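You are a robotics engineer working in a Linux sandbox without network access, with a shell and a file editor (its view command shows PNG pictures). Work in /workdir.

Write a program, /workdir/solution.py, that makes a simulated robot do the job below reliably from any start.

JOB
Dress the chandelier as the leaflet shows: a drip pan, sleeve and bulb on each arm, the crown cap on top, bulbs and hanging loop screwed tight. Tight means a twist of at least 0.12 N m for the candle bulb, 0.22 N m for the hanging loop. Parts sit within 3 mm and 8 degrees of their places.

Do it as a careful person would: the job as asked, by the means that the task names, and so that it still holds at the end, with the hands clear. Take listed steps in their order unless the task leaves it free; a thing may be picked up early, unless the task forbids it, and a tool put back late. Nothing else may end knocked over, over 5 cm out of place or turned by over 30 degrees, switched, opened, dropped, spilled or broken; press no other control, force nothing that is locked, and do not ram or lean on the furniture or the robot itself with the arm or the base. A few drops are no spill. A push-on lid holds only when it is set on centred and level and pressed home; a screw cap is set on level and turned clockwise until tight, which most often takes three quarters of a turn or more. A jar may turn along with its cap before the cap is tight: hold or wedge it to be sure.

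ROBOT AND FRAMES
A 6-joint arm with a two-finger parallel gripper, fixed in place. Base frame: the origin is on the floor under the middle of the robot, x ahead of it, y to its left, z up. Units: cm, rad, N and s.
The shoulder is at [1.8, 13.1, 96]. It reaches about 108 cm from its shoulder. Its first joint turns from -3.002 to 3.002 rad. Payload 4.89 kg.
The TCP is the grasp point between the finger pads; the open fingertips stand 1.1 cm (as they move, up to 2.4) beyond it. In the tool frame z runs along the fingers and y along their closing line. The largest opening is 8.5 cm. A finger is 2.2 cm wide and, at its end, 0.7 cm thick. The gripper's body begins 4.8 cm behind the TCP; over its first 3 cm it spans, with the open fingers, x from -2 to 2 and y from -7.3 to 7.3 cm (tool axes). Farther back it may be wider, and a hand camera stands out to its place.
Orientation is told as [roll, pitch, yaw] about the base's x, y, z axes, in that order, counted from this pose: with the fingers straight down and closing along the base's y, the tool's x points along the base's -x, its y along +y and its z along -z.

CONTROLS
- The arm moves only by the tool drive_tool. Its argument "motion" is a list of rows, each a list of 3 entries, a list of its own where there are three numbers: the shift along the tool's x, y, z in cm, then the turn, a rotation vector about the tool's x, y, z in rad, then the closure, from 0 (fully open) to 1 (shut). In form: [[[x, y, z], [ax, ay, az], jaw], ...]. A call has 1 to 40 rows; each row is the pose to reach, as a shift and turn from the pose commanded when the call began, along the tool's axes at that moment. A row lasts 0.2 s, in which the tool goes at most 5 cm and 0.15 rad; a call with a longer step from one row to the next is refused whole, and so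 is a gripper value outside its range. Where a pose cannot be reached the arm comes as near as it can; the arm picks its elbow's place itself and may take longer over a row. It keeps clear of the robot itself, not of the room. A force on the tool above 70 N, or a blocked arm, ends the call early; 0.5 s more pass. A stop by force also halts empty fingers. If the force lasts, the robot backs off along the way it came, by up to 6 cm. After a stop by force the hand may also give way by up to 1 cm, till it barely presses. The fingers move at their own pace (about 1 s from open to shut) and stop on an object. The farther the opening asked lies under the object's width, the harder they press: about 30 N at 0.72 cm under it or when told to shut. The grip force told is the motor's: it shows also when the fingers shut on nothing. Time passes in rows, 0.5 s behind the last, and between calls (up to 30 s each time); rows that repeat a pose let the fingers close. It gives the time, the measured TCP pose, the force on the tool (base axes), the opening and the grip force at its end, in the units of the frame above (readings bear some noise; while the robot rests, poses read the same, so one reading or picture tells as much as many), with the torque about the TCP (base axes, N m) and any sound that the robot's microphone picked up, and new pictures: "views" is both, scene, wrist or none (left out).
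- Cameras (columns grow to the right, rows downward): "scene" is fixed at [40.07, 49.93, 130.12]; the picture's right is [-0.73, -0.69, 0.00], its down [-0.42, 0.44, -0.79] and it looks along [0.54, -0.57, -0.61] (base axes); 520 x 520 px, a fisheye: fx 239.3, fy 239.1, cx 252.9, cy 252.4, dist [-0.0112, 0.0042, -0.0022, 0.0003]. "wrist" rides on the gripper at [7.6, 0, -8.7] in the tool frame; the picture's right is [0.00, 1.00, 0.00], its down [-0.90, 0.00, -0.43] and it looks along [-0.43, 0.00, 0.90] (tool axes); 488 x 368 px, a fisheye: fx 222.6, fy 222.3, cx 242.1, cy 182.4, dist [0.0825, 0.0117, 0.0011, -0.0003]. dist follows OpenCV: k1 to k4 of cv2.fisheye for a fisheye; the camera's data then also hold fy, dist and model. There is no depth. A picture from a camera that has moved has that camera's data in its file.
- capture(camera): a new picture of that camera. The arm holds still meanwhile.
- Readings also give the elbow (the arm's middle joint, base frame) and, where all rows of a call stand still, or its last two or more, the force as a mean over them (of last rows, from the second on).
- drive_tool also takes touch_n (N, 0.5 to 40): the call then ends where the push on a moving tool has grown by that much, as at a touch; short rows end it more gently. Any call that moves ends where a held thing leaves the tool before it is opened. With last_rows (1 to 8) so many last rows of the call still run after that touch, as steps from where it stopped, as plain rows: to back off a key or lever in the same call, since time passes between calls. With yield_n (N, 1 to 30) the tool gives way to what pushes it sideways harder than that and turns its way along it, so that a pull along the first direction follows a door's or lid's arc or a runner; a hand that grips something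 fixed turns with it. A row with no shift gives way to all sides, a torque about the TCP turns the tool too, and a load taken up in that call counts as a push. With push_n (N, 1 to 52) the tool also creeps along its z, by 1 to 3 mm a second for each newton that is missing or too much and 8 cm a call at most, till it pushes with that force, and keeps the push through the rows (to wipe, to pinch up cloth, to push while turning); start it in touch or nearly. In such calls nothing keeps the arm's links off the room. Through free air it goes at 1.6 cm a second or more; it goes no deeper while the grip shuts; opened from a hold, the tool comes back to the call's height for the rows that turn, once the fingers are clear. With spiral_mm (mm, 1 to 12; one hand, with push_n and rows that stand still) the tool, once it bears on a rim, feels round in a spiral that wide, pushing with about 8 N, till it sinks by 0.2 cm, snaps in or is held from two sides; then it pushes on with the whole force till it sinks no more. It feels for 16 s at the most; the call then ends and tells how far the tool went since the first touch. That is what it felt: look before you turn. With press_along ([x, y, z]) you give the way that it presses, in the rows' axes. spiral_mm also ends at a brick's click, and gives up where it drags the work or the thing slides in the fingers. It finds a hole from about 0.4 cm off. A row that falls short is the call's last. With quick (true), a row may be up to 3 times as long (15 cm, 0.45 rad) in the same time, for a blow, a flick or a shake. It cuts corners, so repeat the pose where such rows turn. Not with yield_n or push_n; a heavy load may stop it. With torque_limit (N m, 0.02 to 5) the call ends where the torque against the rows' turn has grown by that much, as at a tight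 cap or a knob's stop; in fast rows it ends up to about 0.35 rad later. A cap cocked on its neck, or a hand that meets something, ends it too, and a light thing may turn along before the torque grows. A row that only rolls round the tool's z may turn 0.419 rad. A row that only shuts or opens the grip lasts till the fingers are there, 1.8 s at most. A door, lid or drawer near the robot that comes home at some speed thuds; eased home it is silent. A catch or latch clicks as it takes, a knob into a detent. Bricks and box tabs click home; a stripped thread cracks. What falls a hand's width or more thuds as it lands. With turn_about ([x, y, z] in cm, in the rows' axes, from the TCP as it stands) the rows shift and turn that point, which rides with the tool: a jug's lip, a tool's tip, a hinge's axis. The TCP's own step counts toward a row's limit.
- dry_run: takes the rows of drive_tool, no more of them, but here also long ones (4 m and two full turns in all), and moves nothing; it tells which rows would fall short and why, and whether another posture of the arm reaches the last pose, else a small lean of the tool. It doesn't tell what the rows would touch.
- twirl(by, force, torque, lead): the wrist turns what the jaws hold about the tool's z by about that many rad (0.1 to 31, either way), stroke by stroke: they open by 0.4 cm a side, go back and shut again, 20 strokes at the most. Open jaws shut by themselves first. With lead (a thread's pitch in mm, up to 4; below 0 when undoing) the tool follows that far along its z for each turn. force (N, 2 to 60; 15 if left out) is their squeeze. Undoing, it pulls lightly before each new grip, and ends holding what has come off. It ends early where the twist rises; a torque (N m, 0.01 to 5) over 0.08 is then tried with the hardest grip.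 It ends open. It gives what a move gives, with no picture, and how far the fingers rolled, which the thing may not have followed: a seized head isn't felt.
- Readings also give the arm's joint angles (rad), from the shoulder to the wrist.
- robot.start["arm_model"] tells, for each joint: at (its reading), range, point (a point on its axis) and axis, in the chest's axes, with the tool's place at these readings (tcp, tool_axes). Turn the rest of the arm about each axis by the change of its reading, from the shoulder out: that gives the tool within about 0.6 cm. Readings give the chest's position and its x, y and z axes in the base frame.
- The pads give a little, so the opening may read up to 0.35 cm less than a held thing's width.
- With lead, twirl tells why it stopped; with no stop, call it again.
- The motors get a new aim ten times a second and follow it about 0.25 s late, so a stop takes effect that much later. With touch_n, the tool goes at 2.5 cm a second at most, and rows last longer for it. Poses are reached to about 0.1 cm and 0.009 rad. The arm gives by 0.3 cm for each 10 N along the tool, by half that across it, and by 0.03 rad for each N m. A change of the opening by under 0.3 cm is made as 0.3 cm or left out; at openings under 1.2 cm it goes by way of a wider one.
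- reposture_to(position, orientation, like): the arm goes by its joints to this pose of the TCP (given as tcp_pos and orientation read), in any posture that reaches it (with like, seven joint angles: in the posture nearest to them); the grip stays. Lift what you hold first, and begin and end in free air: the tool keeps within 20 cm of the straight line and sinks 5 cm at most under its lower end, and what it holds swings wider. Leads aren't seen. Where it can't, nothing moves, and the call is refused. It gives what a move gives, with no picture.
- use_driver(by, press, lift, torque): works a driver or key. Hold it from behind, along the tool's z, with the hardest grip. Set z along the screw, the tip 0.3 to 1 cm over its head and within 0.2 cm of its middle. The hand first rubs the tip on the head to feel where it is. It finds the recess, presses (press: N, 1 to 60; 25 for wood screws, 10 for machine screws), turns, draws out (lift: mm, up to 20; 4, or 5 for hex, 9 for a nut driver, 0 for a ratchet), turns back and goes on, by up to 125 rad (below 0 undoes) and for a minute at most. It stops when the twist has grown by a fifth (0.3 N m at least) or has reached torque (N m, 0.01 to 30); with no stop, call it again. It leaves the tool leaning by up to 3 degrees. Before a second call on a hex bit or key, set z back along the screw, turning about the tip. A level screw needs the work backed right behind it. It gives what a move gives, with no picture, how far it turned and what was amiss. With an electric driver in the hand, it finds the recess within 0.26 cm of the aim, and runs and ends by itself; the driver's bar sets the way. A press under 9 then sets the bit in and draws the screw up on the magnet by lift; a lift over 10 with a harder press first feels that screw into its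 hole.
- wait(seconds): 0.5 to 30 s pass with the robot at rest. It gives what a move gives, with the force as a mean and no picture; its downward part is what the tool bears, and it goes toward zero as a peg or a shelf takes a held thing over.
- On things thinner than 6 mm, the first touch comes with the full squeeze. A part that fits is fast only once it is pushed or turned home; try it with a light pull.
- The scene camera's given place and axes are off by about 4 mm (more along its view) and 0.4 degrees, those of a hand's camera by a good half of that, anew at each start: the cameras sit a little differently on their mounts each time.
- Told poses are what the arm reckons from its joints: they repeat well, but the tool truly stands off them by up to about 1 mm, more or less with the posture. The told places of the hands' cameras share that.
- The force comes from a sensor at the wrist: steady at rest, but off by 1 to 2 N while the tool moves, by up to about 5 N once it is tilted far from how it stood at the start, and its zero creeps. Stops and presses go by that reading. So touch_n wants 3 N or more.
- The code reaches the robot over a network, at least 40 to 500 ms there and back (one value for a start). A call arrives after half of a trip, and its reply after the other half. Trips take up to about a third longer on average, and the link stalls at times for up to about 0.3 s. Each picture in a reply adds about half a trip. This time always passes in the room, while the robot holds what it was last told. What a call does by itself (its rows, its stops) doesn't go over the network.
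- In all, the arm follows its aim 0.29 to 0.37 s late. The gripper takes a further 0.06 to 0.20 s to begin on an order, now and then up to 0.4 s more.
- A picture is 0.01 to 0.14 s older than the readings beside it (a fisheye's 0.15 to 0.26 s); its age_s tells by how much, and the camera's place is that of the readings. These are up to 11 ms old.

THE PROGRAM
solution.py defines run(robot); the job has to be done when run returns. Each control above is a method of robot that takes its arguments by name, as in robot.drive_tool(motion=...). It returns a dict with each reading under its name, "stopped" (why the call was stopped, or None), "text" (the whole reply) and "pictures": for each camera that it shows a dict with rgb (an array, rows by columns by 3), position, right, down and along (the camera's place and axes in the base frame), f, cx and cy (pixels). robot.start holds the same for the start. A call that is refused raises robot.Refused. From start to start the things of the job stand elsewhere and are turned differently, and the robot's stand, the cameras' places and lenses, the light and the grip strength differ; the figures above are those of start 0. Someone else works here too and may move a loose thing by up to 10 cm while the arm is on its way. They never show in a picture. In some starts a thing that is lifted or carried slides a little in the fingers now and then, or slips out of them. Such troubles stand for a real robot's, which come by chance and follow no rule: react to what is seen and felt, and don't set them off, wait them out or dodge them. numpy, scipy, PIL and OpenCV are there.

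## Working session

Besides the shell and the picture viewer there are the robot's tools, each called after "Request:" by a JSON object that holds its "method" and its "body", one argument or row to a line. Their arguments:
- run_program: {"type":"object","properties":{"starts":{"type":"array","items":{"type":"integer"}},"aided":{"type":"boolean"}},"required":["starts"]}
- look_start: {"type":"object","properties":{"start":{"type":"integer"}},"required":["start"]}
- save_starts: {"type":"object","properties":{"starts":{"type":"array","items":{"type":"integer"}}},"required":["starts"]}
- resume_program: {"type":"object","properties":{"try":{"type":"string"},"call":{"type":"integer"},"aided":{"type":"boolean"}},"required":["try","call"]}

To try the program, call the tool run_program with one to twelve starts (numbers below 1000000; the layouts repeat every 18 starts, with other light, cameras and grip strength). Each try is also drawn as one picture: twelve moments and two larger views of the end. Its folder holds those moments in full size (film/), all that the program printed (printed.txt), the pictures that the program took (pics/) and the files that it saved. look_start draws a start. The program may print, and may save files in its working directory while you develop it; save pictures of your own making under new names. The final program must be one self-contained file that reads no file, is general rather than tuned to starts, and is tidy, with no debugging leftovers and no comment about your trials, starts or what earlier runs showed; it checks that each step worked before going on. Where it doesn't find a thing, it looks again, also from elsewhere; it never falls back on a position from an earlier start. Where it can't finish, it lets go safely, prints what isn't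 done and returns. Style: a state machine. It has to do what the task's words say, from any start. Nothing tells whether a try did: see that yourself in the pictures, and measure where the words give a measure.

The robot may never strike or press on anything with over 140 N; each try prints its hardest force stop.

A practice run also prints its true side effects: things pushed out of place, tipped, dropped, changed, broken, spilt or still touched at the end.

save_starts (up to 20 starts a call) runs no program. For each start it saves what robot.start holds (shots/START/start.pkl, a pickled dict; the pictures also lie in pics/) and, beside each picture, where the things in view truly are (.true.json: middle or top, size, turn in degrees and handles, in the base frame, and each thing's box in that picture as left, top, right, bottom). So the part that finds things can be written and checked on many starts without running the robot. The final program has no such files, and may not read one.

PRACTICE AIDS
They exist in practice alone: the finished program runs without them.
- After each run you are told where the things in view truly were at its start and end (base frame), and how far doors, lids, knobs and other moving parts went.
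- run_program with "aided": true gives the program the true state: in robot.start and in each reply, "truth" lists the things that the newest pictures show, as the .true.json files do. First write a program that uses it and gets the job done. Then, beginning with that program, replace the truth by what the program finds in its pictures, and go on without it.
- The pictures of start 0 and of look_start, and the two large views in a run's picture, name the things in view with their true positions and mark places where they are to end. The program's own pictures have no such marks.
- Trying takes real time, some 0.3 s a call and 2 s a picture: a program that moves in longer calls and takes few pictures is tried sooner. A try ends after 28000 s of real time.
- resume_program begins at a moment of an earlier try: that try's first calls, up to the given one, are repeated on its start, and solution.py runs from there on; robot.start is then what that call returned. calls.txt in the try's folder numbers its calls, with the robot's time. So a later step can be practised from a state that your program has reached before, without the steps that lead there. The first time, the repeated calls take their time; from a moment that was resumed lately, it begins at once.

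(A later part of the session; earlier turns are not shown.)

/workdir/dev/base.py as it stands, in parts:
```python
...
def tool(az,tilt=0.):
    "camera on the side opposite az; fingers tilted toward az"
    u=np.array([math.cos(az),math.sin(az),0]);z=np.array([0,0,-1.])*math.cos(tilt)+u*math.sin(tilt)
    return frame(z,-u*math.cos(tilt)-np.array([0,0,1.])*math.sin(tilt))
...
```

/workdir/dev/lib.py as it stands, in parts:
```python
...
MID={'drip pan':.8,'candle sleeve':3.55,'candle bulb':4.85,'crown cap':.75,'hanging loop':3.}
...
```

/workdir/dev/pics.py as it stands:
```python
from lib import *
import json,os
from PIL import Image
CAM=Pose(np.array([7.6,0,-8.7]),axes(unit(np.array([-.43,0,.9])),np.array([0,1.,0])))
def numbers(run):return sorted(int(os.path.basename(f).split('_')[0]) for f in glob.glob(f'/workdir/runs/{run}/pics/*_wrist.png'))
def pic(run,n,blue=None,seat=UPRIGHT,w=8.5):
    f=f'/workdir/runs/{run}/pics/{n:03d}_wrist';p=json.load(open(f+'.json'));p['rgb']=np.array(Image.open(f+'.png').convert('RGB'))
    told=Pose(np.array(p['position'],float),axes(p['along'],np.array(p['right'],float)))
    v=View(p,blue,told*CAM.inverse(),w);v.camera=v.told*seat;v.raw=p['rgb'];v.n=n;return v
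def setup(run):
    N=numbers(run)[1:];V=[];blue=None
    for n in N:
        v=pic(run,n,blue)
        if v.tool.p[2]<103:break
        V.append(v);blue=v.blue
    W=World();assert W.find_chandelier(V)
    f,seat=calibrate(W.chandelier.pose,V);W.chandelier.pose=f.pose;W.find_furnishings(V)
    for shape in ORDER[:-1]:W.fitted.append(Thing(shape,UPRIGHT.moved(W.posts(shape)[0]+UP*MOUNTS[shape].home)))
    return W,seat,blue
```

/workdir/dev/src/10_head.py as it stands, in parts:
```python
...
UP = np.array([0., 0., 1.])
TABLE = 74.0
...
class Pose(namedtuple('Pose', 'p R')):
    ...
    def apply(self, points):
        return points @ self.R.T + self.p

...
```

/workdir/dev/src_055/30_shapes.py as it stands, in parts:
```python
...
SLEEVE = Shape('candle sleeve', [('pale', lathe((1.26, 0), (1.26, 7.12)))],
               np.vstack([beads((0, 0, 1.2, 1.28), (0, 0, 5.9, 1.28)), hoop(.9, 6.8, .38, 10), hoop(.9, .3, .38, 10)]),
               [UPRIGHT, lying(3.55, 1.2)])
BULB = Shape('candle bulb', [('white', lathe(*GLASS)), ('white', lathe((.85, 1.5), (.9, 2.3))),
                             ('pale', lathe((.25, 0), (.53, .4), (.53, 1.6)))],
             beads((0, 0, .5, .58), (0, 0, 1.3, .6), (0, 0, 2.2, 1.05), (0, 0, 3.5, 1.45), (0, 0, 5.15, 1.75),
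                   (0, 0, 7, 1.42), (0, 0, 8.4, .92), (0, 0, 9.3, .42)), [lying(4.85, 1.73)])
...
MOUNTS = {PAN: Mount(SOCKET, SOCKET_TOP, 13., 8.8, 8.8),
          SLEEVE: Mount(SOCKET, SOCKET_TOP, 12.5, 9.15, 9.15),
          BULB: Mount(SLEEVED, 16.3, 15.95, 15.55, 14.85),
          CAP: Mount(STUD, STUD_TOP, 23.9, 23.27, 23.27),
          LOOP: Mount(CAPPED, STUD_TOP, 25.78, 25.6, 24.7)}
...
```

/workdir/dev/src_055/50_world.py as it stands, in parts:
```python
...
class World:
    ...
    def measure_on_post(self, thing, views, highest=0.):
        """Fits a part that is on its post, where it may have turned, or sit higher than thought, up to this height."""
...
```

View /tmp/a.png

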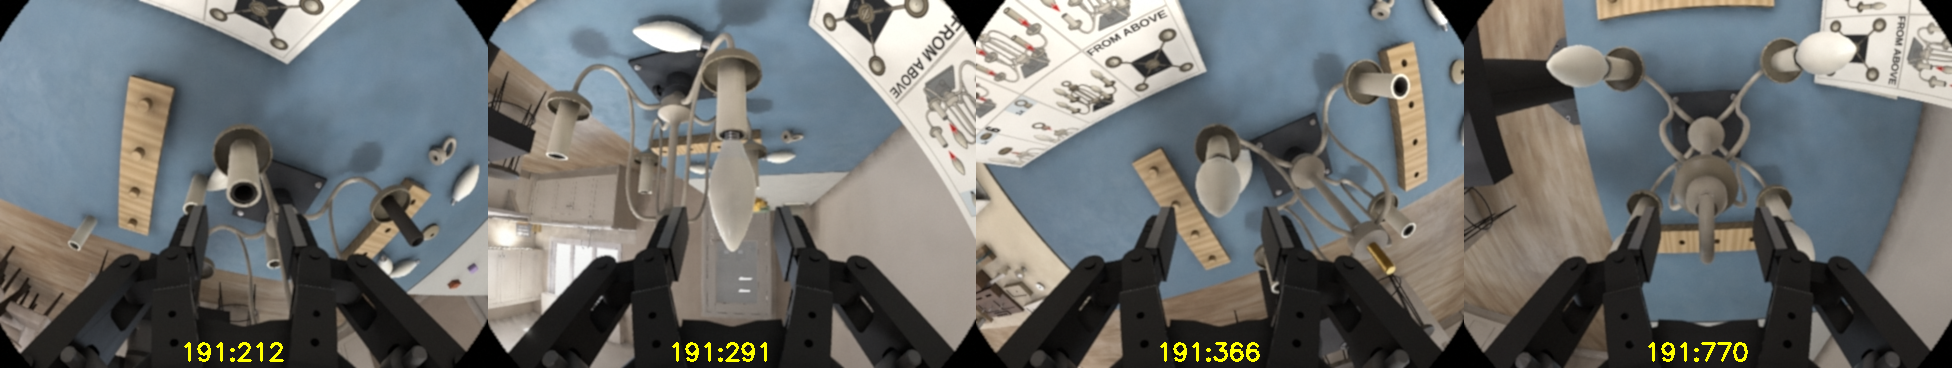

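```bash
cd /workdir/runs/058_start191; ls; cat printed.txt | head -80; ls pics | tr '\n' ' ' | head -c 3000
```

```text
calls.txt
film
film.png
pics
printed.txt
solution.py
grip: stopped in row 8: the held thing left the tool; the commanded pose is now the measured one
000_scene.json 000_scene.png 000_wrist.json 000_wrist.png 003_wrist.json 003_wrist.png 005_wrist.json 005_wrist.png 008_wrist.json 008_wrist.png 010_wrist.json 010_wrist.png 013_wrist.json 013_wrist.png 016_wrist.json 016_wrist.png 018_wrist.json 018_wrist.png 021_wrist.json 021_wrist.png 023_wrist.json 023_wrist.png 026_wrist.json 026_wrist.png 028_wrist.json 028_wrist.png 031_wrist.json 031_wrist.png 033_wrist.json 033_wrist.png 036_wrist.json 036_wrist.png 041_wrist.json 041_wrist.png 044_wrist.json 044_wrist.png 047_wrist.json 047_wrist.png 050_wrist.json 050_wrist.png 055_wrist.json 055_wrist.png 057_wrist.json 057_wrist.png 064_wrist.json 064_wrist.png 073_wrist.json 073_wrist.png 079_wrist.json 079_wrist.png 082_wrist.json 082_wrist.png 087_wrist.json 087_wrist.png 095_wrist.json 095_wrist.png 100_wrist.json 100_wrist.png 103_wrist.json 103_wrist.png 111_wrist.json 111_wrist.png 120_wrist.json 120_wrist.png 128_wrist.json 128_wrist.png 130_wrist.json 130_wrist.png 139_wrist.json 139_wrist.png 141_wrist.json 141_wrist.png 143_wrist.json 143_wrist.png 145_wrist.json 145_wrist.png 147_wrist.json 147_wrist.png 151_wrist.json 151_wrist.png 153_wrist.json 153_wrist.png 155_wrist.json 155_wrist.png 157_wrist.json 157_wrist.png 159_wrist.json 159_wrist.png 162_wrist.json 162_wrist.png 164_wrist.json 164_wrist.png 166_wrist.json 166_wrist.png 168_wrist.json 168_wrist.png 174_wrist.json 174_wrist.png 176_wrist.json 176_wrist.png 182_wrist.json 182_wrist.png 190_wrist.json 190_wrist.png 196_wrist.json 196_wrist.png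 198_wrist.json 198_wrist.png 205_wrist.json 205_wrist.png 212_wrist.json 212_wrist.png 217_wrist.json 217_wrist.png 219_wrist.json 219_wrist.png 225_wrist.json 225_wrist.png 232_wrist.json 232_wrist.png 236_wrist.json 236_wrist.png 239_wrist.json 239_wrist.png 244_wrist.json 244_wrist.png 252_wrist.json 252_wrist.png 256_wrist.json 256_wrist.png 258_wrist.json 258_wrist.png 264_wrist.json 264_wrist.png 271_wrist.json 271_wrist.png 276_wrist.json 276_wrist.png 278_wrist.json 278_wrist.png 284_wrist.json 284_wrist.png 291_wrist.json 291_wrist.png 299_wrist.json 299_wrist.png 302_wrist.json 302_wrist.png 366_wrist.json 366_wrist.png 370_wrist.json 370_wrist.png 373_wrist.json 373_wrist.png 380_wrist.json 380_wrist.png 386_wrist.json 386_wrist.png 396_wrist.json 396_wrist.png 398_wrist.json 398_wrist.png 450_wrist.json 450_wrist.png 456_wrist.json 456_wrist.png 458_wrist.json 458_wrist.png 465_wrist.json 465_wrist.png 471_wrist.json 471_wrist.png 477_wrist.json 477_wrist.png 479_wrist.json 479_wrist.png 531_wrist.json 531_wrist.png 535_wrist.json 535_wrist.png 537_wrist.json 537_wrist.png 545_wrist.json 545_wrist.png 551_wrist.json 551_wrist.png 557_wrist.json 557_wrist.png 559_wrist.json 559_wrist.png 622_wrist.json 622_wrist.png 627_wrist.json 627_wrist.png 629_wrist.json 629_wrist.png 635_wrist.json 635_wrist.png 642_wrist.json 642_wrist.png 647_wrist.json 647_wrist.png 649_wrist.json 649_wrist.png 656_wrist.json 656_wrist.png 663_wrist.jso
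```

```bash
cd /workdir/dev; cat > ca15.py <<'EOF'
from pics import *
def heights(run,items):
    W,seat,blue=setup(run)
    for shape,nums in items:
        V=[pic(run,n,blue,seat,5.2) for n in nums]
        t=min((t for t in W.fitted if t.shape is shape),key=lambda t:np.linalg.norm(t.middle-(V[0].tool.p+6*V[0].tool.R[:,2])))
        f=W.measure_on_post(t,V,TABLE+MOUNTS[shape].entry+.3)
        print(run,shape.name,nums,'middle',f.pose.apply(UP*MID[shape.name]).round(2),'off',(f.pose.p-t.pose.p).round(2),'tilt %.1f match %.2f seen %.2f'%(np.degrees(np.arccos(min(1,f.pose.R[2,2]))),f.match,f.seen))
heights('058_start191',[(SLEEVE,[212]),(SLEEVE,[212,366]),(SLEEVE,[212,291]),(SLEEVE,[190]),(SLEEVE,[232]),(BULB,[366])])
EOF
timeout 500 python3 ca15.py
```

```text
058_start191 candle sleeve [212] middle [71.25 -5.06 86.84] off [-0.06 -0.05  0.14] tilt 0.4 match 0.87 seen 0.70
058_start191 candle sleeve [212, 366] middle [71.25 -5.05 86.88] off [-0.05 -0.05  0.17] tilt 0.4 match 0.90 seen 1.23
058_start191 candle sleeve [212, 291] middle [71.26 -5.05 86.84] off [-0.05 -0.05  0.14] tilt 0.4 match 0.87 seen 1.43
058_start191 candle sleeve [190] middle [ 71.35 -24.75  87.31] off [0.08 0.08 0.61] tilt 0.7 match 0.21 seen 0.66
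058_start191 candle sleeve [232] middle [51.4  -4.99 86.77] off [-0.09  0.06  0.07] tilt 0.4 match 0.79 seen 0.73
058_start191 candle bulb [366] middle [71.3  -5.05 93.77] off [ 0.05 -0.02  0.06] tilt 0.5 match 0.87 seen 1.00
```

```bash
cd /workdir; for d in runs/057_* runs/058_*; do echo "== $d: $(md5sum < $d/solution.py | cut -c1-8)"; cat $d/printed.txt; done; grep -nE "truth|open\(|np\.load|pickle|imread|imwrite|np\.save" solution.py
```

```text
== runs/057_start171: efddfd6f
== runs/057_start172: efddfd6f
approach: the candle bulb is no longer where it was
== runs/057_start178: efddfd6f
== runs/057_start179: efddfd6f
approach: the fingers touched something on the way to the candle bulb
approach: the fingers touched something on the way to the candle bulb
== runs/057_start180: efddfd6f
== runs/057_start181: efddfd6f
grip: stopped in row 7: the held thing left the tool; the commanded pose is now the measured one
grip: stopped in row 13: the held thing left the tool; the commanded pose is now the measured one
== runs/057_start182: efddfd6f
== runs/057_start186: efddfd6f
== runs/057_start192: efddfd6f
== runs/057_start230: efddfd6f
grip: the drip pan is no longer where it was
carry: there is no way with the drip pan
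== runs/058_start183: efddfd6f
grip: the drip pan is no longer where it was
== runs/058_start184: efddfd6f
approach: the drip pan is no longer where it was
grip: stopped in row 7: the held thing left the tool; the commanded pose is now the measured one
carry: stopped in row 16: the held thing left the tool; the commanded pose is now the measured one
grip: stopped in row 13: the held thing left the tool; the commanded pose is now the measured one
== runs/058_start185: efddfd6f
== runs/058_start187: efddfd6f
grip: stopped in row 7: the held thing left the tool; the commanded pose is now the measured one
== runs/058_start188: efddfd6f
grip: stopped in row 3: the held thing left the tool; the commanded pose is now the measured one
grip: stopped in row 12: the held thing left the tool; the commanded pose is now the measured one
carry: stopped in row 6: the held thing left the tool; the commanded pose is now the measured one
== runs/058_start191: efddfd6f
grip: stopped in row 8: the held thing left the tool; the commanded pose is now the measured one
== runs/058_start193: efddfd6f
approach: the drip pan is no longer where it was
== runs/058_start195: efddfd6f
grip: stopped in row 5: the force on the tool changed by as much as was asked; the commanded pose now lies on the row's line, as far along as the tool got
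carry: stopped in row 3: the held thing left the tool; the commanded pose is now the measured one
== runs/058_start210: efddfd6f
grip: stopped in row 9: the held thing left the tool; the commanded pose is now the measured one
== runs/058_start248: efddfd6f
```

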